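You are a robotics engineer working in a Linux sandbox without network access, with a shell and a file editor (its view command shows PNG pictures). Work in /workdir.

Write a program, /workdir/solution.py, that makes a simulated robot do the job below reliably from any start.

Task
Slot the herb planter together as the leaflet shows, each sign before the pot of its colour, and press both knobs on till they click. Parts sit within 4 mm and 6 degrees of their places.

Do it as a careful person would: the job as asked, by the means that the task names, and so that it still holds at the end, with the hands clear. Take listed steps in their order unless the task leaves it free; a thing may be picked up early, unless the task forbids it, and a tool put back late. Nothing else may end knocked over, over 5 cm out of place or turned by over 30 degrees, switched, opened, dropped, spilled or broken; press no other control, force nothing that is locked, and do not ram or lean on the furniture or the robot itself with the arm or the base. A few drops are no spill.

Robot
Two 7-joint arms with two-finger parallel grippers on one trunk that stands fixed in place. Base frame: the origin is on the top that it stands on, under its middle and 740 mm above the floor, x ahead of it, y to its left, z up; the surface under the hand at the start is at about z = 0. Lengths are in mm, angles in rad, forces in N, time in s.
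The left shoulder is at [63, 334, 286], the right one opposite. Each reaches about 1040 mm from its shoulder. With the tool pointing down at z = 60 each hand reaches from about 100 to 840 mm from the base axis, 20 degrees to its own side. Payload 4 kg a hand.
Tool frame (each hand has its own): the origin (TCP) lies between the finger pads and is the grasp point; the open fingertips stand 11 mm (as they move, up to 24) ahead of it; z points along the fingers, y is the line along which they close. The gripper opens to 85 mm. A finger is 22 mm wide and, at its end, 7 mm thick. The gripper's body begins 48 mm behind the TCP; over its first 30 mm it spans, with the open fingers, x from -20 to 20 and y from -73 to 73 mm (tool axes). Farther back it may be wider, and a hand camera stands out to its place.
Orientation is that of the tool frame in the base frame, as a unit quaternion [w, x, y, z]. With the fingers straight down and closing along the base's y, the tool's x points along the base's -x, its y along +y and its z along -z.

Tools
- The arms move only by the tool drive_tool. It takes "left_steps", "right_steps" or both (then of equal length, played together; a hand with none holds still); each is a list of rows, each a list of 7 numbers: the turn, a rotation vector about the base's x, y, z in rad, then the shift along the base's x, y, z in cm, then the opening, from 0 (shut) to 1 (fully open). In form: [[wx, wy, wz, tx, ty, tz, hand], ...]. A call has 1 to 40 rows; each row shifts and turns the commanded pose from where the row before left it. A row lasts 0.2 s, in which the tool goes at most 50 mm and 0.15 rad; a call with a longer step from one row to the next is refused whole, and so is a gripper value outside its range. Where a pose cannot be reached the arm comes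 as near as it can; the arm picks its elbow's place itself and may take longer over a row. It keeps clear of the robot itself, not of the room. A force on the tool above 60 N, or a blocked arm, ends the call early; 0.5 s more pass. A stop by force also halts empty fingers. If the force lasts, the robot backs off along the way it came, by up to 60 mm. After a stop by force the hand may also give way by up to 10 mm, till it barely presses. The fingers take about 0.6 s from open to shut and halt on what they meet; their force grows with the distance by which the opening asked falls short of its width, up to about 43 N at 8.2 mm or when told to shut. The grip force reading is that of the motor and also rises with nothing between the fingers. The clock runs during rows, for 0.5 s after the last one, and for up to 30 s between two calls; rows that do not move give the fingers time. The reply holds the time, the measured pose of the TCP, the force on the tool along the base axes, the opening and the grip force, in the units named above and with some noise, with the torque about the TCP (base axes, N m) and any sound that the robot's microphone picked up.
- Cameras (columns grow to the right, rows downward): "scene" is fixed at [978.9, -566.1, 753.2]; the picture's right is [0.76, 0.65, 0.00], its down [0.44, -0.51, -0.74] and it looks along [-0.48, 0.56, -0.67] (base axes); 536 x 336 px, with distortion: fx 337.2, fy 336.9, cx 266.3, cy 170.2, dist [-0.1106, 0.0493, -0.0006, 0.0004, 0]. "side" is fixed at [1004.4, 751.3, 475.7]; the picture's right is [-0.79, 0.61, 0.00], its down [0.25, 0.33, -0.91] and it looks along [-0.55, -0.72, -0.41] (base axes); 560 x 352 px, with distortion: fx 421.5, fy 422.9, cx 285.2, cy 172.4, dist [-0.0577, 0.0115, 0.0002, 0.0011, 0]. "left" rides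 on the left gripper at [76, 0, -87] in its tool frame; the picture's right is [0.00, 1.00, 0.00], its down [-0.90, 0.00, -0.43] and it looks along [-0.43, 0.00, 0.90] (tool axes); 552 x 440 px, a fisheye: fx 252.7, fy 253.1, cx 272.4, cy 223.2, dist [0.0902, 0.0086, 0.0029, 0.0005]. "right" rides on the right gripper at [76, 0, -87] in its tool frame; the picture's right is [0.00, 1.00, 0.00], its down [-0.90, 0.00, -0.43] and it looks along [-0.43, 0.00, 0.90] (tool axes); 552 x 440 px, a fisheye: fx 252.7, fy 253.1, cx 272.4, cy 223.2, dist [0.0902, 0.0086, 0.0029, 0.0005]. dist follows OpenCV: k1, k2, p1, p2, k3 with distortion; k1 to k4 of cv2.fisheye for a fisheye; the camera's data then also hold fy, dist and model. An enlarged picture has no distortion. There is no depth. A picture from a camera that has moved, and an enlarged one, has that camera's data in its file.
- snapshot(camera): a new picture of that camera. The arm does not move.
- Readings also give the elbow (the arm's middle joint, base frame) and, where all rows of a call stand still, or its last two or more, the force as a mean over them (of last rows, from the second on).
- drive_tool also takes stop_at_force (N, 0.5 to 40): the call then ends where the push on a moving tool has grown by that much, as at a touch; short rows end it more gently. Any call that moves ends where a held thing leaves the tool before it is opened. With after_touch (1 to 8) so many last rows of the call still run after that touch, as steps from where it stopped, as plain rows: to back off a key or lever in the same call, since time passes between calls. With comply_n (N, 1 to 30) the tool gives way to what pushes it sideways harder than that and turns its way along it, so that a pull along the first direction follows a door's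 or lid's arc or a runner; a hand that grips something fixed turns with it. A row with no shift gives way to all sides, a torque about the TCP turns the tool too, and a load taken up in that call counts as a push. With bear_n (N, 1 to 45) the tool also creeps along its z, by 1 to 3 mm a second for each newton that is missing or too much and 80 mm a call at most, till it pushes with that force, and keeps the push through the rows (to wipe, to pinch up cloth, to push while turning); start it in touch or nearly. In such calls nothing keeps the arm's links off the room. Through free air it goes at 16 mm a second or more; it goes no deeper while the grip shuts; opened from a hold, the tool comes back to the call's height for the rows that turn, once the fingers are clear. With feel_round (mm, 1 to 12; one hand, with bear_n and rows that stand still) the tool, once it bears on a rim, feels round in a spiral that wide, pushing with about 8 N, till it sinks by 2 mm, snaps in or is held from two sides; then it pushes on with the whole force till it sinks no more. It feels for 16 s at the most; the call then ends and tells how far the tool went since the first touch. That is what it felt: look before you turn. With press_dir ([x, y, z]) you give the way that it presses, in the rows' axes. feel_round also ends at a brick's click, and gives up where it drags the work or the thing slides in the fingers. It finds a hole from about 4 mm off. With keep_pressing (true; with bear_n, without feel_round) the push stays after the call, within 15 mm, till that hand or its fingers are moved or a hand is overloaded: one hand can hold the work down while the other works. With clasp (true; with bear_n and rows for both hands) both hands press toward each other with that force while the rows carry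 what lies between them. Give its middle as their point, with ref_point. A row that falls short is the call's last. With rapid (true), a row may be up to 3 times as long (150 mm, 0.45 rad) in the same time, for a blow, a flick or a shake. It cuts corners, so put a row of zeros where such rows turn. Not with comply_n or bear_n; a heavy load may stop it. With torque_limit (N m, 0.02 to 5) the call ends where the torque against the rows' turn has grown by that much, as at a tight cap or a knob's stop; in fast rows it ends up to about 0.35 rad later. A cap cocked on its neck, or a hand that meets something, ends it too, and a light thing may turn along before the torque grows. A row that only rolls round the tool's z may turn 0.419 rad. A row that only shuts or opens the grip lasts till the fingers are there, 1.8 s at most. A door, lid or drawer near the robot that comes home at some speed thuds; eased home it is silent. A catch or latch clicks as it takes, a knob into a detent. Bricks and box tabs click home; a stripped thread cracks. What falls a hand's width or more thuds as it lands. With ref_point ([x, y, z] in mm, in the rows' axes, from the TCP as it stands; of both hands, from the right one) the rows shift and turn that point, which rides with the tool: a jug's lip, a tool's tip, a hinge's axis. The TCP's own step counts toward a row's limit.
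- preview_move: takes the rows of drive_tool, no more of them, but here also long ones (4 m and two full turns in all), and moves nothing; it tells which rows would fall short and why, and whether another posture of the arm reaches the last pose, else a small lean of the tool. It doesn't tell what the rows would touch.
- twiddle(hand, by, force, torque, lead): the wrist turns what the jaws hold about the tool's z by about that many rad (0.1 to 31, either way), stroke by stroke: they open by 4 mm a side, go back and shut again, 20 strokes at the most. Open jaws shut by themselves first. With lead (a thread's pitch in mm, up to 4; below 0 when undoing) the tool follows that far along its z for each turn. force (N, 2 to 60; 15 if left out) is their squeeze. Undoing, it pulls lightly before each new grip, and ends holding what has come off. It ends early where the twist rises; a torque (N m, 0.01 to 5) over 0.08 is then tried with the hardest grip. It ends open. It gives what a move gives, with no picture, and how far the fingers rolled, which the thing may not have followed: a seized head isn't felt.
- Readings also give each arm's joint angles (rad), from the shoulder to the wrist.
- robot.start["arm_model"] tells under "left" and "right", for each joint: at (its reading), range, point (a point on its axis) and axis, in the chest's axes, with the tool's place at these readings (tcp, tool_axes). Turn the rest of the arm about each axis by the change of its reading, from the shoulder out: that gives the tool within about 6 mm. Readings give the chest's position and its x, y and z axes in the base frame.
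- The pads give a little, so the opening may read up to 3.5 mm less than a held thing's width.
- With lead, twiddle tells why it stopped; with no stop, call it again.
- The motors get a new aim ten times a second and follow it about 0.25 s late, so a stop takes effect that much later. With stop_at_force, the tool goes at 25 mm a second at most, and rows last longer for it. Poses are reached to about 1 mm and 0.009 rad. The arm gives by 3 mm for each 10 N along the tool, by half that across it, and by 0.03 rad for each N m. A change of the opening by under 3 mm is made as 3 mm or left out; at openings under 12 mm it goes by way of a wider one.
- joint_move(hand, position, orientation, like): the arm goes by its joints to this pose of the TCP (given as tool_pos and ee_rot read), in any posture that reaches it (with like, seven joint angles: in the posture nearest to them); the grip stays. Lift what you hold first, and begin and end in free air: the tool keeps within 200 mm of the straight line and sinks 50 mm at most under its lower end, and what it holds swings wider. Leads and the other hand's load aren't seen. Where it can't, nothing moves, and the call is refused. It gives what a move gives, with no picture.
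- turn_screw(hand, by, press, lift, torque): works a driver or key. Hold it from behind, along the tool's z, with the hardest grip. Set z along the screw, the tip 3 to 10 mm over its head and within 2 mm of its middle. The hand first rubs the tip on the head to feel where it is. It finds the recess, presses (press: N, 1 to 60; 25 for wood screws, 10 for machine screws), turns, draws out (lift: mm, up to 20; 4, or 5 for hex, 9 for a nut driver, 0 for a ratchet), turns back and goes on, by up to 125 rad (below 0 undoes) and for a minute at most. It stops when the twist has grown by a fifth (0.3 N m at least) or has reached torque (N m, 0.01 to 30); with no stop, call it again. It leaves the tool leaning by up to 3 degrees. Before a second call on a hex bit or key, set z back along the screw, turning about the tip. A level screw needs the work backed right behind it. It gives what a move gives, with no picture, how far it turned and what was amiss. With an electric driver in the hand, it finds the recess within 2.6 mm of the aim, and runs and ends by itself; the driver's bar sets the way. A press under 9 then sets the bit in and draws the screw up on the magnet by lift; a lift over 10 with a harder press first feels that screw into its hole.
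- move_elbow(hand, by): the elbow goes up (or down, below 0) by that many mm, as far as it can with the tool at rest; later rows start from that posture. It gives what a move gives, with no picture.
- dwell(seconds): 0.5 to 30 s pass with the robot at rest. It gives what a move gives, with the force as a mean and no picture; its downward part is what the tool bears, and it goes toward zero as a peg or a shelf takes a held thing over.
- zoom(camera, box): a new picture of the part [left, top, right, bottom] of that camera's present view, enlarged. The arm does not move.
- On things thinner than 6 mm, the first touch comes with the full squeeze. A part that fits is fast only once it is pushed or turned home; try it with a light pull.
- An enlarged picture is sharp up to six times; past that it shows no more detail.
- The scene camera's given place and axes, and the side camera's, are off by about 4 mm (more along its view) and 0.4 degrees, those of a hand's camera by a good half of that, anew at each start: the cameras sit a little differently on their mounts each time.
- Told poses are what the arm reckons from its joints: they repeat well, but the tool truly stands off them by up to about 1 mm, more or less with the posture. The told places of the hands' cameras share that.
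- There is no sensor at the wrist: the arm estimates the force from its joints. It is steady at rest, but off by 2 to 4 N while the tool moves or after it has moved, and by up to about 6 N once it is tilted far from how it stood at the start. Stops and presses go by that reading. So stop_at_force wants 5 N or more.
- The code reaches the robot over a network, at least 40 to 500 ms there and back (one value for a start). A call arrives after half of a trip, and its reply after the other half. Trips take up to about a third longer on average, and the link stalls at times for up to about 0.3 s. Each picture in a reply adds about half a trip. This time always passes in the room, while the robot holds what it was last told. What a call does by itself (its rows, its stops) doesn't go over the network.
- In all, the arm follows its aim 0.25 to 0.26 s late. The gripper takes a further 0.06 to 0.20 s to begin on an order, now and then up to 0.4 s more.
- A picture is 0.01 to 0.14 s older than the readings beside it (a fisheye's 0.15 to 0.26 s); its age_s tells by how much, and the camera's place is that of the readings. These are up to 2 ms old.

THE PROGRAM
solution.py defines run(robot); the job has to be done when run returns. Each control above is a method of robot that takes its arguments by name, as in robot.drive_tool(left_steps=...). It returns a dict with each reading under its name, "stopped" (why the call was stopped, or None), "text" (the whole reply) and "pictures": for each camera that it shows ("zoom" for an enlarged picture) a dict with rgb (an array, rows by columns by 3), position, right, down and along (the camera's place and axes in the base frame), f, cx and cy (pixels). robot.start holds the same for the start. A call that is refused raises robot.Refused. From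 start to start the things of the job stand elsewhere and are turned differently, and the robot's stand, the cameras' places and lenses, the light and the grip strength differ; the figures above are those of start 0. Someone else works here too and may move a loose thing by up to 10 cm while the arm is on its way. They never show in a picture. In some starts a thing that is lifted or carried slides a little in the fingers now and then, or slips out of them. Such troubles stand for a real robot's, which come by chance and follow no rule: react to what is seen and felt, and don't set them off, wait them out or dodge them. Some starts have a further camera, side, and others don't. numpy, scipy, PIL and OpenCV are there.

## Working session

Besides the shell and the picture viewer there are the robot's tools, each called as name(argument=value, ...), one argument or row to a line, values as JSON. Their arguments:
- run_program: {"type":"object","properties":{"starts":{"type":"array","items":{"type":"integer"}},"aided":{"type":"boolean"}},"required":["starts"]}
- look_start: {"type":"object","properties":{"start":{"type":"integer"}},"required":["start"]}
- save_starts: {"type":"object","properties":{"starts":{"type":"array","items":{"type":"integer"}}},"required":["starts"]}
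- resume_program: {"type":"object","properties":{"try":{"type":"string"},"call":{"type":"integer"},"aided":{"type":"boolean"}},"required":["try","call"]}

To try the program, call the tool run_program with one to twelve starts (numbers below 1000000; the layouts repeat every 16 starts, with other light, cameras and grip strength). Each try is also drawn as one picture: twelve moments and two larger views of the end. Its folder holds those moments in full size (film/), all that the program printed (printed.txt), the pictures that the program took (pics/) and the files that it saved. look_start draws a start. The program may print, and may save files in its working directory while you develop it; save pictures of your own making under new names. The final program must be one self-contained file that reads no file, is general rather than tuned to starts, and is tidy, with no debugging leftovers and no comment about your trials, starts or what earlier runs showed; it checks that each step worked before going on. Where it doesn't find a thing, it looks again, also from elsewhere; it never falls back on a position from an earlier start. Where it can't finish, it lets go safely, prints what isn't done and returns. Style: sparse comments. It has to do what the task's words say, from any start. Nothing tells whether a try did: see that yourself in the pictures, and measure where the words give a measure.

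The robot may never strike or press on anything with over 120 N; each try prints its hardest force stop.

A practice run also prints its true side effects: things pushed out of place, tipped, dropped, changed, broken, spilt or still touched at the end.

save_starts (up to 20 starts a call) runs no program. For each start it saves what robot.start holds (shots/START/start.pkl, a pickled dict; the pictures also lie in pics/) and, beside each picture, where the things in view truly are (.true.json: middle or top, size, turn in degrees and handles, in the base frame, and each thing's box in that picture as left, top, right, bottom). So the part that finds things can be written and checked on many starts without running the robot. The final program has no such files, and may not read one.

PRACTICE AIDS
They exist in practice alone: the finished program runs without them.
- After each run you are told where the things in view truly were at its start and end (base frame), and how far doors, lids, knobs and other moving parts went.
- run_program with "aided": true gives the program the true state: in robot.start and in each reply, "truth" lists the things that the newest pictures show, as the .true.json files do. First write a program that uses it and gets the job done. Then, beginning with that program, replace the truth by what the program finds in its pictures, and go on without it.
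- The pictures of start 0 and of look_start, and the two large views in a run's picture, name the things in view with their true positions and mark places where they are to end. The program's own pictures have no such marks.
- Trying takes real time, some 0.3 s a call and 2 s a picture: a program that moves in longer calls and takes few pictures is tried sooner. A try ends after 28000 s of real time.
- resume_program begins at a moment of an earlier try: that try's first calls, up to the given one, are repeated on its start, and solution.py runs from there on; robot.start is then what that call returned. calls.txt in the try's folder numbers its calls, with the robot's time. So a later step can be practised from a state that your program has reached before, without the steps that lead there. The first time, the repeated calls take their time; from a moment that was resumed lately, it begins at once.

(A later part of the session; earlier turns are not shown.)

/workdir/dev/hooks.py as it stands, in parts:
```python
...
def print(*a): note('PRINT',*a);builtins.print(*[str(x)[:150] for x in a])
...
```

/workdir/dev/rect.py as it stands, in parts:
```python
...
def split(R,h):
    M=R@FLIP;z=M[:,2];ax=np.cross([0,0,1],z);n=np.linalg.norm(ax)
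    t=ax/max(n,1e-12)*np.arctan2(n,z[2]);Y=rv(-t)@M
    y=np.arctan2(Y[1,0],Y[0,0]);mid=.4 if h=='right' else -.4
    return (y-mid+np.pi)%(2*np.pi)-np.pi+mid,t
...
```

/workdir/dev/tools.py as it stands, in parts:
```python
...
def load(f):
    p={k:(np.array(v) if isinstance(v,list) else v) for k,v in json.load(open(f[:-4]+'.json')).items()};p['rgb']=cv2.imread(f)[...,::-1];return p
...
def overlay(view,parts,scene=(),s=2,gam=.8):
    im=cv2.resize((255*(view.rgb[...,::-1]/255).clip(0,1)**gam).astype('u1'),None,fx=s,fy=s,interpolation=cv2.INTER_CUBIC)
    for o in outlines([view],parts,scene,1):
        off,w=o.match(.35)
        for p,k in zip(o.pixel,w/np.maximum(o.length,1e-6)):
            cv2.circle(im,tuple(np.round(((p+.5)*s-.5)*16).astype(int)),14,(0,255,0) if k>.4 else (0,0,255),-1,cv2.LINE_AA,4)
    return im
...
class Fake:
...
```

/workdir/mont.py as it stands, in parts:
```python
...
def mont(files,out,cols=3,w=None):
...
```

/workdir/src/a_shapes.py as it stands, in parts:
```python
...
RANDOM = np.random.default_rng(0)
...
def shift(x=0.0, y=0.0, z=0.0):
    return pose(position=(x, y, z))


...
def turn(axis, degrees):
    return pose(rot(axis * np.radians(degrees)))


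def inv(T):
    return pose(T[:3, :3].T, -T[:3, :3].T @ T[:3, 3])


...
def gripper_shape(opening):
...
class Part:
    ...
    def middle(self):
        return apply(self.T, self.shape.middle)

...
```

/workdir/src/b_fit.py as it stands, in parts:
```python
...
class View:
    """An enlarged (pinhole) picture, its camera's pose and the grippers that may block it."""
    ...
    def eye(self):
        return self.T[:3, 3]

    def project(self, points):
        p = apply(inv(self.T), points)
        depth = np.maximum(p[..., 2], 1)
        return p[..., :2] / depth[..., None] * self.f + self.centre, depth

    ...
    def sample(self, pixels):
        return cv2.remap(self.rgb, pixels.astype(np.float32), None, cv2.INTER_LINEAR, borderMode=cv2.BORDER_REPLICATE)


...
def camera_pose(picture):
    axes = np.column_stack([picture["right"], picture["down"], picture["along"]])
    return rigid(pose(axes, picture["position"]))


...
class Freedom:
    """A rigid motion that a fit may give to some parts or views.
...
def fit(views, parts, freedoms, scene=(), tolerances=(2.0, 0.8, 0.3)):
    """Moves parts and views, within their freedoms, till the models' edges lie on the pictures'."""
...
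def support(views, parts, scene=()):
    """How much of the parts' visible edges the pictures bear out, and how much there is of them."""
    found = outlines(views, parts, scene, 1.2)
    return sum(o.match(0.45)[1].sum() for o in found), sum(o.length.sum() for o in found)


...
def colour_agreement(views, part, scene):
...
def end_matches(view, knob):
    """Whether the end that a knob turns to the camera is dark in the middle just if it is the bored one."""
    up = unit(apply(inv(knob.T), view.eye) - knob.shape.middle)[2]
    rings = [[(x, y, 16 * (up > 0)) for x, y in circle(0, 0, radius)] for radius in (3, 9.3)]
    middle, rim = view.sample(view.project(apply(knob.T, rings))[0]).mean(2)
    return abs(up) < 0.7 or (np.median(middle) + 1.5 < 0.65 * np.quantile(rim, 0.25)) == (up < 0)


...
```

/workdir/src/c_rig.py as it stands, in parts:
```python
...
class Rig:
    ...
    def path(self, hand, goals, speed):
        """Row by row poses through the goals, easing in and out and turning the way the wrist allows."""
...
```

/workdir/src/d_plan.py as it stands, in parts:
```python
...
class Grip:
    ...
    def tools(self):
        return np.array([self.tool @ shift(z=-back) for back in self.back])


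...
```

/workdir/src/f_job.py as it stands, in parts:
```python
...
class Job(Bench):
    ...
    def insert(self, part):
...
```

```bash
cd /workdir && cat src/f_job.py
```

```text
# ---------------------------------------------------------------- the job

NUDGES = ((0, 0), (0, 0), (0, 1), (0, -1), (1, 0), (-1, 0))


class Job(Bench):
    def __init__(self, robot):
        super().__init__(robot)
        self.cramped, self.setbacks, self.fumbles = set(), dict.fromkeys(self.order, 0), 0

    def planner(self, part):
        variety = 0.3 * max(0, self.setbacks[part] - 2)
        return Planner(self.rig, part, self.known(), self.floor.T @ part.seat, variety)

    def standoff(self, part, grasp, gap):
        """The tool pose from which the fingertips have that far to go to the part."""
        points = apply(inv(grasp.tool), part.shape.points)
        nearest = points[norm(points[:, :2]) < 45, 2].min()
        return part.T @ grasp.tool @ shift(z=nearest - reach(grasp.opening) - gap)

    def plan_grasp(self, part, hands):
        for grasp in self.planner(part).ways_to_take(hands):
            self.make_room(grasp.hand)
            way = self.route(grasp.hand, self.standoff(part, grasp, 30))
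            if self.rig.can_follow(grasp.hand, way + [part.T @ grasp.tool]):
                note("  grasp", grasp.hand, round(grasp.cost, 2), grasp.width, grasp.opening, "tip", apply(grasp.tool, (0, 0, reach(grasp.width))), "z", grasp.tool[:3, 2], "yaw", np.degrees(yaw_of(part.T @ grasp.tool)).round())  #dev
                return grasp
        return None if hands is HANDS else self.plan_grasp(part, HANDS)

    def close_on(self, part, grasp):
        """Comes along the fingers and pinches the part; gives the grasp as it came out."""
        rig, hand, goal = self.rig, grasp.hand, part.T @ grasp.tool
        rig.move(hand, self.standoff(part, grasp, 8), speed=100)
        if not rig.creep(hand, goal, 8):
            note("  touched", (inv(goal) @ rig.tool(hand))[:3, 3], rig.force(hand))  #dev
            if norm((rig.tool(hand) - goal)[:3, 3]) > 4:
                raise Trouble(f"the fingers met something on their way to the {part.name}")
            rig.move(hand, rig.tool(hand) @ shift(z=reach(grasp.opening) - reach(grasp.width) - 0.5))
        rig.grip(hand, 0)
        note("  grip", rig.opening(hand), rig.force(hand))  #dev
        if abs(rig.opening(hand) + 1 - grasp.width) > 3.5 or rig.opening(hand) < 1.5:
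            rig.grip(hand, grasp.opening)
            raise Trouble(f"the fingers did not get the {part.name}")
        return grasp._replace(tool=grasp.tool @ shift(*(inv(goal) @ rig.tool(hand))[:3, 3] * (X + Z)))

    def pick(self, part):
        hands = HANDS
        for _ in range(4):
            grasp, planned, place = self.plan_grasp(part, hands), part.T, part.middle
            if grasp is None:
                if part in self.cramped:
                    self.drag(part)
                self.cramped.add(part)
                raise Trouble(f"the {part.name} lay where the fingers could not take it")
            hands = [grasp.hand]
            self.rig.jaws[grasp.hand] = grasp.opening
            self.travel(grasp.hand, self.standoff(part, grasp, 30))
            if not (self.confirm(part) or self.seek(part, place, heading(planned))):
                part.T = planned
                part.missed_at.append(place)
                self.lose(part)
                raise Trouble(f"the {part.name} is not where it was")
            if part.shape.gap(part.T, planned) < 2.5:
                break
            if norm(part.middle - place) > 12:
                self.unpack(part)
                raise Trouble(f"the {part.name} has moved")
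        self.grasp, self.held, self.fumbles = self.close_on(part, grasp), part, 0
        self.unpack(part)
        part.taken_from.append(part.T)
        part.missed_at.clear()
        self.rig.move(grasp.hand, shift(z=35) @ self.rig.aim[grasp.hand], speed=45)
        self.check_hold()
        self.refit_held(self.look(part.points, 25))

    def drag(self, part):
        rig = self.rig
        for hand, touch, way in islice(self.planner(part).drags(), 6):
            self.make_room(hand)
            rig.jaws[hand], above = 0, shift(z=20) @ touch
            if rig.can_follow(hand, self.route(hand, above) + [touch, way @ touch]):
                note("  drag", hand, touch[:3, 3], way[:3, 3])  #dev
                self.travel(hand, above)
                rig.creep(hand, shift(z=-9) @ touch, 7)
                rig.drive(hand, [shift(z=-4) @ rig.aim[hand]] * 2)
                start = rig.tool(hand)
                rig.creep(hand, way @ rig.aim[hand], 16)
                note("  dragged", (rig.tool(hand) - start)[:3, 3], rig.force(hand))  #dev
                part.T = shift(*(rig.tool(hand) - start)[:2, 3]) @ part.T
                return rig.move(hand, shift(z=40) @ rig.aim[hand], speed=60)

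    def let_go(self, opening, way, distance):
        hand = self.grasp.hand
        self.follow_hand()
        self.held = None
        self.rig.grip(hand, opening)
        self.rig.move(hand, shift(*way * distance) @ self.rig.aim[hand], speed=80, slack=25)

    def line_up(self, target):
        """Brings the leading points of the held part over their places, as closely as the arm can."""
        rig, hand, tips = self.rig, self.grasp.hand, self.mates(self.held)[0]
        goal = target @ self.grasp.tool
        for attempt in range(6):
            self.follow_hand()
            miss = apply(self.held.T, tips) - apply(target, tips)
            if norm(miss[:, :2]).max() < 0.55:
                break
            if attempt:
                goal = pose(goal[:3, :3], rig.aim[hand][:3, 3] - 0.6 * miss.mean(0))
            rig.move(hand, goal)
        self.follow_hand()
        note("  lined up", attempt, norm((apply(self.held.T, tips) - apply(target, tips))[:, :2]))  #dev

    def insert(self, part):
        rig, hand = self.rig, self.grasp.hand
        self.travel(hand, shift(z=35) @ self.mouth(part) @ self.grasp.tool)
        self.check_hold()
        self.gauge()
        for attempt, nudge in enumerate(NUDGES):
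            rig.move(hand, shift(z=4) @ self.mouth(part) @ self.grasp.tool, speed=70)
            self.gauge()
            self.line_up(self.mouth(part) @ shift(*nudge, 3))
            seat, top = self.floor.T @ part.seat, rig.aim[hand]
            early = self.planner(part).release_height((seat @ self.grasp.tool)[None], self.grasp.width, True)[0]
            early = min(early, FREE_FALL[part.kind] + 3)
            way = part.T[2, 3] - seat[2, 3] - (early or -3.5)
            free = rig.creep(hand, shift(z=-way) @ top, 15 if attempt else 10, speed=15 + way / 10)
            self.check_hold()
            if free and rig.force(hand)[2] < 4:
                self.refit_held(self.look(part.points, 25))
            short = part.T[2, 3] - seat[2, 3] - early
            note("  in", free, "early", round(early, 1), "short", round(short, 1), "tilt", round(angle(part.T[:3, 2], Z), 1), rig.force(hand))  #dev
            if short < (4 if part.kind == "knob" else 2.5) and norm((part.T - seat)[:2, 3]) < 4:
                return self.let_go(self.grasp.width + SPARE_OPENINGS[-1], Z, part.shape.hi[2] / 3 + 35)
            rig.move(hand, top, speed=40)
        if part.kind == "knob":
            self.set_down(part)  # Its two ends are easier to tell apart on the table.
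        raise Trouble(f"the {part.name} does not go in")

    def check_hold(self):
        self.follow_hand()
        if self.held and self.rig.opening(self.grasp.hand) < 1.5:
            raise Trouble(f"the {self.held.name} slipped out of the fingers")

    def hand_over(self, part, planner, taker):
        rig, giver = self.rig, self.grasp
        for meeting in islice(planner.meetings(giver, taker), 12):
            giving, taking = meeting @ giver.tool, meeting @ taker.tool
            if (rig.can_follow(giver.hand, self.route(giver.hand, giving) + [giving @ DRAW_BACK])
                    and rig.can_follow(taker.hand, self.route(taker.hand, taking @ DRAW_BACK) + [taking])):
                break
        else:
            return False
        self.travel(giver.hand, giving)
        rig.jaws[taker.hand] = taker.opening
        self.travel(taker.hand, taking @ DRAW_BACK)
        rig.move(taker.hand, self.standoff(part, taker, 35))
        self.check_hold()
        self.refit_held(self.look(part.points, 25))
        self.grasp = self.close_on(part, taker)
        rig.grip(giver.hand, giver.opening)
        rig.move(giver.hand, rig.aim[giver.hand] @ DRAW_BACK, speed=100, slack=50)
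        self.park(giver.hand)
        self.check_hold()
        return True

    def prospect(self, part, T):
        """What it would cost to take a part from a pose straight to its seat."""
        twin = copy(part)
        twin.T = T
        grasps = Planner(self.rig, twin, self.known([part]), self.floor.T @ part.seat).grasps(HANDS, count=1)
        return grasps[0].cost if grasps else 50 + RANDOM.random()

    def set_down(self, part):
        rig, hand, tool = self.rig, self.grasp.hand, self.grasp.tool
        places = (place for _, poses in self.planner(part).set_downs([self.grasp], 3)
                  for place in sorted(poses, key=lambda T: self.prospect(part, T) + rig.effort(hand, T @ tool)))
        for place in places:
            self.make_room(hand)
            above = shift(z=15) @ place @ tool
            if rig.can_follow(hand, self.route(hand, above) + [place @ tool]):
                self.travel(hand, above)
                break
        self.lower_and_let_go()

    def lower_and_let_go(self):
        hand = self.grasp.hand
        self.follow_hand()
        self.rig.creep(hand, shift(z=-4 - self.held.points[:, 2].min()) @ self.rig.aim[hand], 8)
        self.let_go(self.grasp.opening, -self.rig.aim[hand][:3, 2], 70)

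    def use_hold(self, part):
        """Seats the held part if its grasp allows; else gets a better one. Tells whether it was put in."""
        planner, hand = self.planner(part), self.grasp.hand
        for grasp in planner.seatings(self.grasp)[:6]:
            self.make_room(hand)
            over = shift(z=35) @ self.mouth(part) @ grasp.tool
            if self.rig.can_follow(hand, [over, planner.seats[0] @ grasp.tool]):
                self.grasp = grasp
                self.insert(part)
                return True
        if not any(self.hand_over(part, planner, taker) for _, taker in islice(planner.handovers([self.grasp]), 3)):
            self.set_down(part)
        return False

    def press(self, knob):
        """Pushes on a knob with the shut fingertips, harder and harder, till it clicks."""
        rig, top = self.rig, apply(knob.T, (0, 0, knob.shape.hi[2]))
        ways = [(hand, downward(top + reach(0) * Z, yaw)) for hand in HANDS for yaw in range(-90, 91, 30)]
        hand, touch = ways[np.argmin([rig.effort(h, T) + norm((rig.aim[h] - T)[:3, 3]) / 900 for h, T in ways])]
        self.make_room(hand)
        rig.jaws[hand] = 0
        self.travel(hand, shift(z=12) @ touch)
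        rig.move(hand, shift(z=2) @ touch, speed=30)
        for _ in range(18):
            note("  press", (rig.tool(hand) - touch)[:3, 3], (rig.aim[hand] - touch)[:3, 3], rig.force(hand), rig.sounds[-1])  #dev
            if self.clicked() or rig.force(hand)[2] > 50:
                break
            drift = (rig.tool(hand) - touch)[:2, 3]
            if not rig.drive(hand, [shift(*-0.7 * drift, -3) @ rig.aim[hand]] * 2):
                break
        rig.move(hand, touch, shift(z=40) @ touch, speed=50)

    def clicked(self):
        return any("snap" in sound or "click" in sound for sound in self.rig.sounds)

    def attempt(self, part):
        """Does the next thing that a part needs; tells whether it is in place now."""
        if part.T is None:
            self.find_loose(part, self.kits[0][0].T @ part.stored)
        if part is not self.held and not self.at_seat(part):
            self.pick(part)
        if self.held:
            self.rig.sounds.clear()
            if not self.use_hold(part):
                return False
        self.refit_planter(self.look(np.vstack([thing.points for thing in self.built + [part]])), part)
        if not self.is_seated(part):
            raise Trouble(f"the {part.name} does not sit in its place")
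        if part.kind == "knob":
            self.press(part)
            if not self.clicked():
                raise Trouble("the knob has not clicked")
        return True

    def recover(self):
        rig = self.rig
        rig.call("dwell", seconds=1.5)
        self.follow_hand()
        if self.held and rig.opening(self.grasp.hand) < 1.5:
            self.lose(self.held)
        for hand in HANDS:
            if rig.tool(hand)[2, 3] < 260:
                way = Z if self.holds(hand) else -rig.tool(hand)[:3, 2]
                rig.drive(hand, rig.path(hand, [shift(*50 * way) @ rig.aim[hand]], 60))
        if rig.crowded:
            with suppress(Trouble):
                self.make_room(min(HANDS, key=lambda h: (not self.holds(h), rig.aim[h][2, 3])))
        if self.held:
            self.follow_hand()
            self.refit_held(self.look(self.held.points, 60))
        self.review()

    def assemble(self):
        """Goes through the leaflet's steps; within a step, a part that gives trouble waits for the others."""
        setbacks, troubled = self.setbacks, False
        while pending := [part for part in self.order if part not in self.built]:
            step = [part for part in pending if part.kind == pending[0].kind]
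            part = self.held or min(step, key=lambda p: (p in self.cramped, setbacks[p] // 3))
            if setbacks[part] >= 15:
                raise Missing(f"the {part.name} could not be put in")
            note("==", part.name, self.rig.state["t"], troubled)  #dev
            try:
                if troubled:
                    self.recover()
                    troubled = False
                elif self.held and (part not in step or self.fumbles > 2):
                    self.set_down(part)
                elif self.attempt(part):
                    self.built.append(part)
                    self.rig.crowded = False
                else:
                    setbacks[part] += 1
            except Trouble as trouble:
                print(f"{part.name}: {trouble}")
                setbacks[part], self.fumbles, troubled = setbacks[part] + 1, self.fumbles + 1, True

    def prepare(self):
        for _ in range(3):
            try:
                return self.survey()
            except Trouble as trouble:
                print(f"survey: {trouble}")
        raise Missing("the table could not be surveyed")

    def stand_clear(self):
        for step in [self.lower_and_let_go] * bool(self.held) + [lambda h=hand: self.park(h) for hand in HANDS]:
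            try:
                step()
            except Trouble as trouble:
                print(trouble)


def run(robot):
    job = Job(robot)
    try:
        job.prepare()
        job.assemble()
    except Missing as reason:
        print(f"Stopping: {reason}")
    finally:
        job.stand_clear()
    undone = [part.name for part in job.order if part not in job.built or not job.stays(part)]
    print("Not done: " + ", ".join(undone) if undone else "The planter is assembled and both knobs have clicked.")
```

```bash
cd /workdir && d=runs/030_start1029; awk '$2>500 && $4!="zoom"{printf "%s:%s:%s ", $1,int($2),substr($4,1,3)}' $d/calls.txt | fold -w 200; echo; ls $d/pics | sort -n | sed -n '1200,1212p'; ls $d/film; cat mont.py
```

```text
441:501:dri 442:503:dri 446:505:pre 447:511:dri 453:516:dri 459:521:dri 460:523:dri 465:526:dri 466:528:dri 475:533:pre 476:536:dri 480:539:dri 481:541:dri 482:543:dri 483:545:dri 487:547:pre 488:553:
dri 494:558:dri 500:564:dri 505:567:dri 506:569:dri 515:578:dri 516:580:dri 517:580:pre 518:582:dri 519:583:dri 520:585:dri 525:589:dri 526:591:dri 527:592:dri 528:594:dri 533:596:pre 534:603:dri 541:
609:dri 548:614:dri 549:617:dri 550:619:dri 551:620:dri 560:627:dri 561:628:dri 562:630:dri 563:632:dri 570:637:pre 571:640:dri 582:651:dwe 583:653:dri 584:655:dri 585:657:dri 633:679:pre 634:683:dri 
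638:686:dri 639:688:dri 640:690:dri 641:692:dri 645:693:pre 646:701:dri 652:706:dri 658:711:dri 659:712:dri 660:714:dri 661:716:dri 662:718:dri 671:725:dri 672:726:dri 673:728:dri 674:729:dri 675:730:
dri 676:731:dri 677:734:dri 678:737:dri 679:739:dri 707:767:dri 708:768:dri 709:770:dri 710:772:dri 719:781:dri 720:783:dri 721:783:pre 722:785:dri 723:787:dri 724:789:dri 735:800:dwe 736:803:dri 737:
805:dri 738:807:dri 739:808:dri 740:810:dri 817:861:dri 818:862:dri 819:864:dri 820:865:dri 853:897:dri 854:899:dri 855:901:dri 856:903:dri 882:926:dri 883:927:dri 884:929:dri 885:930:dri 905:949:pre 
906:952:dri 907:954:dri 918:965:dwe 919:968:dri 920:970:dri 921:972:dri 922:974:dri 999:1024:dri 1000:1025:dri 1001:1027:dri 1002:1028:dri 1034:1060:dri 1035:1061:dri 1036:1064:dri 1037:1065:dri 1063:
1093:dri 1064:1094:dri 1065:1096:dri 1066:1097:dri 1108:1142:dri 1109:1143:dri 1110:1146:dri 1111:1147:dri 1132:1171:dri 1133:1172:dri 1134:1172:pre 1135:1174:dri 1136:1176:dri 1140:1181:dri 1141:1183
:dri 1142:1185:dri 1143:1187:dri 1147:1188:pre 1148:1192:dri 1149:1195:dri 1155:1201:dri 1161:1205:dri 1162:1207:dri 1163:1209:dri 1164:1211:dri 1172:1218:dri 1173:1220:dri 1174:1221:dri 1175:1222:dri
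 1176:1223:dri 1177:1225:dri 1178:1227:dri 1179:1230:dri 1180:1232:dri 
898_zoom.png
899_zoom.json
899_zoom.png
900_zoom.json
900_zoom.png
901_zoom.json
901_zoom.png
902_zoom.json
902_zoom.png
903_zoom.json
903_zoom.png
904_zoom.json
904_zoom.png
00_0s.png
01_40s.png
02_89s.png
03_132s.png
04_191s.png
05_300s.png
06_414s.png
07_635s.png
08_745s.png
09_873s.png
10_1078s.png
11_1250s.png
import sys,cv2,numpy as np
def mont(files,out,cols=3,w=None):
    ims=[cv2.imread(f) if isinstance(f,str) else f for f in files]
    if w: ims=[cv2.resize(i,(w,int(i.shape[0]*w/i.shape[1])),interpolation=cv2.INTER_CUBIC if w>i.shape[1] else cv2.INTER_AREA) for i in ims]
    H=max(i.shape[0] for i in ims);W=max(i.shape[1] for i in ims)
    rows=(len(ims)+cols-1)//cols
    M=np.zeros((rows*H,cols*W,3),np.uint8)
    for k,i in enumerate(ims):
        M[k//cols*H:k//cols*H+i.shape[0],k%cols*W:k%cols*W+i.shape[1]]=i
        if isinstance(files[k],str): cv2.putText(M,files[k].split('/')[-1][:-4],(k%cols*W+3,k//cols*H+13),0,0.45,(0,255,255),1)
    cv2.imwrite(out,M)
if __name__=='__main__':
    mont(sys.argv[4:],sys.argv[1],int(sys.argv[2]),int(sys.argv[3]))
```

```bash
cd /workdir && cat > /tmp/m.py <<'E'
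import glob,os,sys
sys.path.insert(0,'/workdir')
from mont import mont
d='runs/030_start1029'
calls=[l.split() for l in open(d+'/calls.txt')]
z=[int(c[0]) for c in calls if c[3]=='zoom']
fs=sorted(glob.glob(d+'/pics/*_zoom.png'),key=lambda f:int(os.path.basename(f).split('_')[0]))
print(len(z),len(fs))
F=dict(zip(z,fs))
mont([F[int(k)] for k in sys.argv[1:] if int(k) in F],'/tmp/a.png',4,450)
E
python3 /tmp/m.py 572 573 574 575 635 636 725 726 727 728 908 909 910 1137 1138 1139
```

```text
913 913
```

View /tmp/a.png

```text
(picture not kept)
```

```bash
cd /workdir && cmp solution.py old/solution_v7_final.py && echo same && sed -n 150,322p src/b_fit.py
```

```text
same
            member.T = rigid(F @ D @ inv(F) @ member.T)


def placed(parts):
    return [(p.shape, p.T) for p in dict.fromkeys(parts) if p.T is not None]


def outlines(views, parts, scene, span):
    found = [Outline(view, part, placed([*parts, *scene]), span) for view in views for part in parts]
    return [o for o in found if len(o.local)]


def fit(views, parts, freedoms, scene=(), tolerances=(2.0, 0.8, 0.3)):
    """Moves parts and views, within their freedoms, till the models' edges lie on the pictures'."""
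    prior = np.concatenate([f.spread for f in freedoms]) ** -2.0
    for tolerance in tolerances:
        found = outlines(views, parts, scene, 3 * tolerance)
        rows = []
        for o in found:
            points, gradients = o.gradients()
            rows.append(np.hstack([f.jacobian(o, points, gradients) for f in freedoms]))
        for shrink in (1, 1, 0.8, 0.6, 0.5):
            H, b = np.diag(prior), -prior * np.concatenate([f.total for f in freedoms])
            for o, J in zip(found, rows):
                off, weight = o.match(tolerance * shrink)
                weight = weight / (1 + (0.4 * o.scale) ** 2)
                H += J.T @ (J * weight[:, None])
                b += J.T @ (off * weight)
            for f, step in zip(freedoms, np.linalg.solve(H, b).reshape(-1, 6)):
                f.move(step)


def support(views, parts, scene=()):
    """How much of the parts' visible edges the pictures bear out, and how much there is of them."""
    found = outlines(views, parts, scene, 1.2)
    return sum(o.match(0.45)[1].sum() for o in found), sum(o.length.sum() for o in found)


def agreement(views, parts, scene=()):
    borne_out, visible = support(views, parts, scene)
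    return borne_out / max(visible, parts[0].shape.edges[:, 14].sum() / 5)


def colour_agreement(views, part, scene):
    skin, matches = moved(part.T, part.shape.skin[::3], 1), []
    for view in views:
        facing = skin[(unit(view.eye - skin[:, :3]) * skin[:, 3:6]).sum(1) > 0.17]
        facing = facing[view.sees(facing[:, :3], placed([part, *scene]))]
        col, row = view.project(facing[:, :3])[0].round().astype(int).T
        matches.extend(view.materials[facing[:, 6].astype(int), row, col] < 3)
    return sum(matches) / max(len(matches), len(skin) / 4)


def end_matches(view, knob):
    """Whether the end that a knob turns to the camera is dark in the middle just if it is the bored one."""
    up = unit(apply(inv(knob.T), view.eye) - knob.shape.middle)[2]
    rings = [[(x, y, 16 * (up > 0)) for x, y in circle(0, 0, radius)] for radius in (3, 9.3)]
    middle, rim = view.sample(view.project(apply(knob.T, rings))[0]).mean(2)
    return abs(up) < 0.7 or (np.median(middle) + 1.5 < 0.65 * np.quantile(rim, 0.25)) == (up < 0)


# ---------------------------------------------------------------- searching pictures for a shape

class Chart:
    """A view's edges that no known part explains, as distance maps for sixteen directions."""
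    EDGES, SPOTS = 56, 16

    def __init__(self, view, known):
        self.view = view
        level = np.log(view.rgb + 25)
        dx, dy = (cv2.Sobel(level, cv2.CV_32F, *order) for order in ((1, 0), (0, 1)))
        channel = (dx ** 2 + dy ** 2).argmax(2)[..., None]
        gx, gy = (np.take_along_axis(d, channel, 2)[..., 0] for d in (dx, dy))
        edges = cv2.Canny((gx * 500).astype(np.int16), (gy * 500).astype(np.int16), 70, 150, L2gradient=True)
        for o in outlines([view], known, (), 0):
            for pixel, normal, scale in zip(o.pixel, o.normal, o.scale):
                ends = (pixel + np.outer((-1.6, 1.6), normal[::-1] * (scale, -scale))).round().astype(int).tolist()
                cv2.line(edges, *ends, 0, max(3, int(1.5 * scale)))
        rising = np.arctan2(gy, gx) + np.pi * (gx * dx[..., 0] + gy * dy[..., 0] < 0)
        signed = np.array([distance_map((edges > 0) & (np.cos(rising - k * np.pi / 8) > 0.92)) for k in range(16)])
        self.maps = np.vstack([signed, np.minimum(signed[:8], signed[8:]), view.materials])

    def sketch(self, shape, direction):
        """A few edge points and surface spots that show from a direction, and how much edge there is."""
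        if direction not in shape.sketches:
            way = unit(np.array(direction) + 0.05)
            eye = shape.middle + 450 * way
            edges, spots = shape.contour(eye), shape.skin[shape.skin[:, 3:6] @ way > 0.1]
            edges, spots = (rows[~shape.hides(np.eye(4), eye, rows[:, :3])] for rows in (edges, spots[::3]))
            length = norm(np.cross(edges[:, 3:6], way))
            edges, spots = evenly(edges, length, self.EDGES), evenly(spots, spots[:, 3:6] @ way, self.SPOTS)
            outward = np.cross(edges[:, 3:6], way)
            edges[:, 3:6] *= np.where((outward * edges[:, 9:12]).sum(1) < 0, -1, 1)[:, None]
            rows = np.vstack([edges[:, np.r_[0:9, 12]], spots[:, np.r_[0:6, 3:7]]])
            shape.sketches[direction] = rows.T.astype(np.float32), length.sum()
        return shape.sketches[direction]

    def score(self, shape, poses, tolerance):
        view = self.view
        seen = (inv(view.T) @ poses).astype(np.float32)
        R, t = seen[:, :3, :3], seen[:, :3, 3:]
        ways = unit(-(t.transpose(0, 2, 1) @ R)[:, 0] - shape.middle)
        cells, index = np.unique(np.round(ways * 5 + 5).astype(int) @ (121, 11, 1), return_inverse=True)
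        sketches = [self.sketch(shape, (c // 121 - 5, c // 11 % 11 - 5, c % 11 - 5)) for c in cells]
        rows, length = (np.array(column)[index] for column in zip(*sketches))
        p, tangent = R @ rows[:, :3] + t, R @ rows[:, 3:6]
        depth = np.maximum(p[:, 2], 20)
        u, v = p[:, 0] / depth, p[:, 1] / depth
        outward = np.arctan2(tangent[:, 0] - u * tangent[:, 2], v * tangent[:, 2] - tangent[:, 1])
        polarity = brighter_side(rows[:, 9], (poses[:, 2:3, :3].astype(np.float32) @ rows[:, 6:9])[:, 0])
        sector = np.round(outward * (8 / np.pi)).astype(int) + 8 * (polarity < 0)
        layer = np.where(polarity == 0, 16 + sector % 8, sector % 16)
        layer[:, self.EDGES:] = 24 + rows[:, 9, self.EDGES:]
        col, row = ((w * view.f + c + 0.5).astype(int) for w, c in zip((u, v), view.centre))
        inside = (col >= 0) & (col < view.size[0]) & (row >= 0) & (row < view.size[1])
        off = self.maps[layer, row * inside, col * inside] / (tolerance * view.f / depth + 1)
        match = np.where(inside, np.maximum(1 - off, 0), 0.3)
        return length * match[:, :self.EDGES].mean(1) ** 2 * (0.2 + match[:, self.EDGES:].mean(1) ** 2)


def evenly(rows, weights, count):
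    return rows[np.searchsorted(np.cumsum(weights), (np.arange(count) + 0.5) / count * weights.sum())]


def scatter(shape, poses, turns, shifts, frame=np.eye(4)):
    """Turns poses about the shape's middle and shifts them, both along the frame's axes."""
    result = poses.copy()
    result[:, :3, :3] = rot(turns @ frame[:3, :3].T) @ poses[:, :3, :3]
    result[:, :3, 3] += (poses - result)[:, :3, :3] @ shape.middle + shifts @ frame[:3, :3].T
    return result


def around(shape, T, count, turns, shifts, frame=np.eye(4)):
    spread = RANDOM.uniform(-1, 1, (2, count, 3))
    return scatter(shape, np.tile(T, (count, 1, 1)), spread[0] * np.radians(turns), spread[1] * shifts, frame)


def best_distinct(shape, poses, scores, count, apart):
    order = np.argsort(-scores)[:40 * count]
    R, size = poses[order, :3, :3], (shape.hi - shape.lo) / 2
    spread = (R * size) @ R.transpose(0, 2, 1)
    marks = np.hstack([R @ shape.middle + poses[order, :3, 3], R[:, :, 2] * size[2], spread.reshape(-1, 9) / 2])
    free, kept = np.ones(len(order), bool), []
    while free.any() and len(kept) < count:
        kept.append(free.argmax())
        free &= norm(marks - marks[kept[-1]]) > apart
    return poses[order[kept]]


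def search(views, shape, poses, known=(), turns=1, shifts=1, frame=np.eye(4), tolerance=12, count=5, prior=None):
    """Climbs from the likeliest of the given poses, moving only along the axes marked in turns and shifts."""
    charts = [Chart(view, known) for view in views]

    def rate(trials):
        batches = np.array_split(trials, len(trials) // 1500 + 1)
        scores = np.concatenate([sum(chart.score(shape, batch, tolerance) for chart in charts) for batch in batches])
        return scores * prior(trials) if prior else scores

    scores, crowd = rate(poses), np.clip(len(poses) // 200, 12, 120)
    for keep, brood in ((crowd, 16), (crowd // 3 + count, 24), (3 * count, 40)):
        poses = best_distinct(shape, poses, scores, keep, tolerance * 0.7)
        for step in tolerance * np.array([0.35, 0.25, 0.2, 0.12]):
            trials = np.repeat(poses, brood, 0)
            noise = RANDOM.normal(0, step, (2, len(trials), 3)) * (RANDOM.random((2, len(trials), 3)) < 0.7)
            noise[:, ::brood] = 0
            spin = (trials[:, :3, :3] @ (noise[0] / shape.levers)[..., None])[..., 0] @ frame[:3, :3]
            trials = scatter(shape, trials, 1.5 * spin * turns, noise[1] * shifts, frame)
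            rated = rate(trials).reshape(-1, brood)
            poses, scores = trials[np.arange(len(poses)) * brood + rated.argmax(1)], rated.max(1)
        tolerance *= 0.55
    return best_distinct(shape, poses, scores, count, tolerance)
```

```bash
cd /workdir && cat dev/hooks.py; cat dev/knobs.py; sed -n 1,110p src/c_rig.py; ls runs | sed 's/_.*//' | uniq -c | tr '\n' ' '; df -h . | tail -1; nproc
```

```text
import pickle,time,traceback,builtins
np.set_printoptions(precision=2,suppress=True,linewidth=200)
SPENT={};NCALL=[0];LOG=[];DBG=[];_out=open('out.txt','w');TRUTH=[None];_c0=time.process_time()
def note(*a,**k): builtins.print(NCALL[0],*a,**k,file=_out,flush=True)
def print(*a): note('PRINT',*a);builtins.print(*[str(x)[:150] for x in a])
_vi=View.__init__
def _init(self,camera,picture,mount,grippers):
    _vi(self,camera,picture,mount,grippers);self.n=NCALL[0]
View.__init__=_init
_KINDS=['floor','panel','rail','panel','rail','deck','bar','green pot','green sign','orange pot','orange sign','purple pot','purple sign','knob','knob']
def err(p):
    if not TRUTH[0] or p.name not in _KINDS or p.T is None: return ''
    c=apply(p.T,(0,0,p.shape.hi[2]/2));t=min((t for t in TRUTH[0] if p.kind in t['name'] and 'board' not in t['name']),key=lambda t:norm(c-t['centre']),default=None)
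    if t is None: return ''
    return f"err {c-t['centre']} yaw {0 if p.kind in ROUND else (heading(p.T)-t['yaw']+90)%180-90:.1f} tilt {angle(p.T[:3,2],Z):.1f}/{t.get('tilt')}"
def dbg(tag,views,parts,scene,info=''):
    note(f'  [{len(DBG)}]',tag,np.round(info,2),err(parts[-1]) if parts else '','cpu %.0f'%(time.process_time()-_c0))
    DBG.append((tag,NCALL[0],[(v.n,v.camera,v.T.copy()) for v in views],[(p.kind,p.colour,p.T.copy(),p in parts) for p in dict.fromkeys([*parts,*scene]) if p.T is not None]))
class Spy:
    def __init__(s,r):
        s._r=r;s.start=dict(r.start);s.Refused=r.Refused;LOG.append((0,'start',{},{a:b for a,b in r.start.items() if a!='pictures'}));TRUTH[0]=r.start.get('truth')
        if 'NOSIDE' in globals() and int(r.start['left_tool_pos'][1]*10)%NOSIDE==0: s.start['pictures']={a:b for a,b in r.start['pictures'].items() if a!='side'}
    def __getattr__(s,name):
        def f(**k):
            t=time.time();r=getattr(s._r,name)(**k);NCALL[0]+=1;SPENT.setdefault(k.get('camera',name),[]).append(time.time()-t)
            if 'left_tool_pos' in r and r.get('truth'):TRUTH[0]=r['truth']
            if name=='preview_move' and 'fall short' in r['text']:note('  preview:',r['text'][:200].replace('\n',' '))
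            LOG.append((NCALL[0],name,k,{a:b for a,b in r.items() if a!='pictures'} if name!='zoom' else {}));return r
        return f
_run=run
def run(robot):
    t=time.time();c=time.process_time()
    try:_run(Spy(robot))
    except BaseException:
        note(traceback.format_exc());raise
    finally:
        note({k:(len(v),round(sum(v))) for k,v in SPENT.items()})
        pickle.dump(LOG,open('log.pkl','wb'));pickle.dump(DBG,open('dbg.pkl','wb'))
        builtins.print('real %.0f s cpu %.0f s'%(time.time()-t,time.process_time()-c))
# knobs.py RUN...: repeats the logged knob confirmations offline
exec(open('/workdir/dev/tools.py').read())
def note(*a):pass
def dbg(*a):pass
for d in sum([dirs(a) for a in sys.argv[1:]],[]):
    r=Run(d);out=[]
    for i in [i for i,x in enumerate(r.dbg) if x[0]=='confirm knob'][:7]:
        j,p,v=job_at(r,i)
        c=p.middle;t=min((t for t in r.state(r.dbg[i][1])['truth'] if 'knob' in t['name']),key=lambda t:norm(c-t['centre']))
        if norm(c-t['centre'])>8: continue
        rt=j.confirm(p);a=angle(p.T[:3,2],Z)
        out.append(f"{i}:d{min(norm(x.eye-c) for x in v):.0f} {rt:.2f} {a:.0f}/{t.get('tilt')}{'!!' if abs(a-t['tilt'])>20 else ''} |")
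    print(d[-11:],*out,flush=True)
# ---------------------------------------------------------------- the robot

UPPER_ARM, FOREARM, WRIST = 421, 314, 310
WIDEST_ELBOW, WIDEST_WRIST, FOREARM_ROOM = 440, 535, 70
EASY_POSTURE = [0, 0.3, 0, 1.5, 0, 1.35, 0]
OUTSTRETCHED = shift(680, 0, 450) @ turn(Y, -52) @ DOWN


class Trouble(Exception):
    """A step did not work out."""


class Missing(Exception):
    """The job cannot go on."""


def other(hand):
    return HANDS[hand == "left"]


def unwrapped(yaw, near):
    return (yaw - near + np.pi) % (2 * np.pi) - np.pi + near


def yaw_of(T):
    return np.arctan2(T[..., 1, 0] + T[..., 0, 1], T[..., 0, 0] - T[..., 1, 1])


def lean_of(T):
    return swing(-Z, T[:3, 2])


def wrist_of(T):
    return T[..., :3, 3] - WRIST * T[..., :3, 2]


def lens_pixels(lens, points):
    """Where points, given in a camera's own axes, fall in its plain picture."""
    k, radius = lens.get("dist", np.zeros(4)), norm(points[:, :2])
    theta = np.arctan2(radius, points[:, 2])
    t = theta.clip(0, 1.3) if lens.get("model") == "fisheye" else np.tan(theta.clip(0, 0.9))
    flat = unit(points[:, :2]) * (t * (1 + k[0] * t ** 2 + k[1] * t ** 4))[:, None]
    return flat * (lens["f"], lens.get("fy", lens["f"])) + (lens["cx"], lens["cy"])


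class Rig:
    def __init__(self, robot):
        self.robot, self.state, self.sounds = robot, robot.start, []
        self.fence, self.crowded = None, False
        self.lenses = robot.start["pictures"]
        self.fixed = [name for name in self.lenses if name not in HANDS]
        self.mount = {name: np.eye(4) for name in self.lenses}
        self.bracket = {hand: inv(self.tool(hand)) @ camera_pose(self.lenses[hand]) for hand in HANDS}
        self.aim = {hand: self.tool(hand) for hand in HANDS}
        self.jaws = {hand: min(85.0, self.opening(hand)) for hand in HANDS}
        chest = pose(np.transpose(robot.start["chest axes"]), robot.start["chest position"])
        self.shoulder = {hand: apply(chest, robot.start["arm_model"][hand]["point"][1]) for hand in HANDS}

    def call(self, control, **arguments):
        try:
            self.state = getattr(self.robot, control)(**arguments)
        except self.robot.Refused as refusal:
            raise Trouble(f"{control} was refused: {refusal}") from refusal
        self.sounds.append(str(self.state.get("heard")))
        self.crowded |= "other arm" in self.state["text"]

    def tool(self, hand):
        w, *xyz = self.state[f"{hand}_ee_rot"]
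        return pose(Rotation.from_quat([*xyz, w]).as_matrix(), self.state[f"{hand}_tool_pos"])

    def opening(self, hand):
        return self.state[f"{hand}_opening"]

    def force(self, hand):
        return np.array(self.state[f"{hand}_wrist_force"])

    def joints(self, hand):
        return self.state[f"{hand}_joint angles"]

    def arm(self, hand, T):
        """The distance and bearing of the wrist from the shoulder, for tool poses."""
        line = wrist_of(T) - self.shoulder[hand]
        return norm(line), np.arctan2(line[..., 1], line[..., 0])

    def forearm(self, hand, wrist, sway=0):
        """The direction from the elbow to the wrist, with the elbow swung from the top by that angle."""
        line = wrist - self.shoulder[hand]
        span, side = norm(line)[..., None], unit(np.cross(Z, line))
        slant = np.arccos(np.clip((span ** 2 + FOREARM ** 2 - UPPER_ARM ** 2) / (2 * span * FOREARM), -1, 1))
        outward = np.cos(sway) * np.cross(line / span, side) + np.sin(sway) * side
        return np.cos(slant) * line / span - np.sin(slant) * outward

    def clears_fence(self, hand, wrists):
        """Whether the forearm passes over the fence (a level edge's frame and half length) as the elbow sways."""
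        frame, half = self.fence
        forearms = np.array([self.forearm(hand, wrists, sway) for sway in (-1, 0, 1)])
        points = apply(inv(frame), wrists - np.multiply.outer(np.linspace(0, FOREARM, 7), forearms))
        return norm(points - points.clip((-half, 0, -np.inf), (half, 0, 0))).min((0, 1)) > FOREARM_ROOM

    def effort(self, hand, T):
        """How awkward tool poses are for an arm; infinite for those that it should not try."""
        wrist, (span, bearing) = wrist_of(T), self.arm(hand, T)
        forearm = self.forearm(hand, wrist)
        bend, lean = (np.arccos(np.clip((T[..., :3, 2] * way).sum(-1), -1, 1)) for way in (forearm, -Z))
        twist = np.abs(unwrapped(yaw_of(T) - bearing, 0))
        overstretch = (T[..., :3, 2] * np.cross(forearm, unit(np.cross(Z, wrist - self.shoulder[hand])))).sum(-1)
        strain = np.maximum(span - 690, 0) / 45 + (twist / 2.6) ** 4
        strain += np.maximum(0.25 - bend, 0) * 4 + np.maximum(overstretch + 0.05, 0) * 8
        possible = (span > 270) & (span < 728) & (bend < 1.95) & (twist < 2.6) & (lean < 1.3)
        possible = np.array(possible & (np.abs(wrist[..., 1]) < WIDEST_WRIST))
      1 002       1 003       1 004       1 005       1 006       1 007       1 008       1 009       6 010       8 011       2 012       8 013       8 014       1 015       8 016      12 017      10 020       8 021      10 022      10 023       1 024       1 025       1 026       8 027       1 028       8 029      10 030 /dev/vda        252G   23G   59G  28% /
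2
```

```bash
cd /workdir && cat > /tmp/k.py <<'E'
exec(open('/workdir/dev/tools.py').read())
d='runs/030_start1029'
z=[int(l.split()[0]) for l in open(d+'/calls.txt') if l.split()[3]=='zoom']
F=dict(zip(z,sorted(glob.glob(d+'/pics/*_zoom.png'),key=lambda f:int(os.path.basename(f).split('_')[0]))))
j=Job(Fake(5));ims=[]
for ns in ((725,726,727),(908,909,910),(1137,1138,1139)):
    pics=[load(F[n]) for n in ns]
    tool=camera_pose(pics[0])@inv(j.rig.bracket['left'])
    vs=[View(c,p,np.eye(4),[(gripper_shape(36),tool)]) for c,p in zip(('left','scene','side'),pics)]
    out=[]
    for v in vs:
        best=None
        for k in range(60):
            p=Part('knob');p.T=shift(424,460,12)@shift(*RANDOM.normal(0,2.5,3))@turn(X,-20)@shift(z=-8.5)
            fit([v],[p],[Freedom([p],6,2,shift(*p.middle))],(),(1.5,.5))
            a=support([v],[p])
            if best is None or a[0]>best[0][0]:best=(a,p)
        a,p=best
        out.append(f'{v.camera}: edges {a[0]:.0f}/{a[1]:.0f} colour {colour_agreement([v],p,[]):.2f} end {end_matches(v,p)} grey {v.sample(v.project(p.middle[None,None])[0]).mean():.0f}')
        ims.append(overlay(v,[p],gam=.5))
    print(ns[0],' | '.join(out))
mont(ims,'/tmp/a.png',3,480)
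E
timeout 500 python3 /tmp/k.py
```

```text
725 left: edges 24/50 colour 0.67 end True grey 6 | scene: edges 11/55 colour 1.00 end True grey 2 | side: edges 37/58 colour 1.00 end True grey 5
908 left: edges 25/53 colour 0.95 end True grey 9 | scene: edges 12/55 colour 1.00 end True grey 8 | side: edges 36/58 colour 1.00 end True grey 4
1137 left: edges 27/53 colour 1.00 end True grey 10 | scene: edges 16/55 colour 1.00 end True grey 10 | side: edges 37/58 colour 1.00 end True grey 6
```

View /tmp/a.png

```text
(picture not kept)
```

```bash
cd /workdir && for d in runs/030_*; do cmp solution.py $d/solution.py || echo DIFFERS $d; done; python3 -m py_compile solution.py && echo compiles; grep -nE 'truth|note\(|dbg\(|open\(|pickle|imwrite|imread' solution.py; grep -n '#' solution.py | cut -c1-130; grep -h -v assembled runs/030_*/printed.txt; grep -l assembled runs/030_*/printed.txt | wc -l
```

```text
compiles
20:# ---------------------------------------------------------------- poses (4 x 4, mm)
88:# ---------------------------------------------------------------- shapes
345:# ---------------------------------------------------------------- fitting models to pictures
555:# ---------------------------------------------------------------- searching pictures for a shape
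667:# ---------------------------------------------------------------- the robot
908:# ---------------------------------------------------------------- room to move, and ways to hold
917:# The place, the line of closing, the width there, the most and the least that the fingertips
918:# reach past the place, and how much worse than the best pinch it is.
935:# How far a part that is already threaded may be left to sink by its own weight.
938:# The tool's pose is in the part's frame; the opening is the one to come with.
1178:# ---------------------------------------------------------------- where things are
1604:# ---------------------------------------------------------------- the job
1733:            self.set_down(part)  # Its two ends are easier to tell apart on the table.
purple pot: the purple pot has moved
purple pot: stopped in row 7 (left hand): the held thing left the tool; the commanded pose is now the measured one
knob: the knob has moved
knob: the knob is not where it was
knob: the knob is not where it was
10
```

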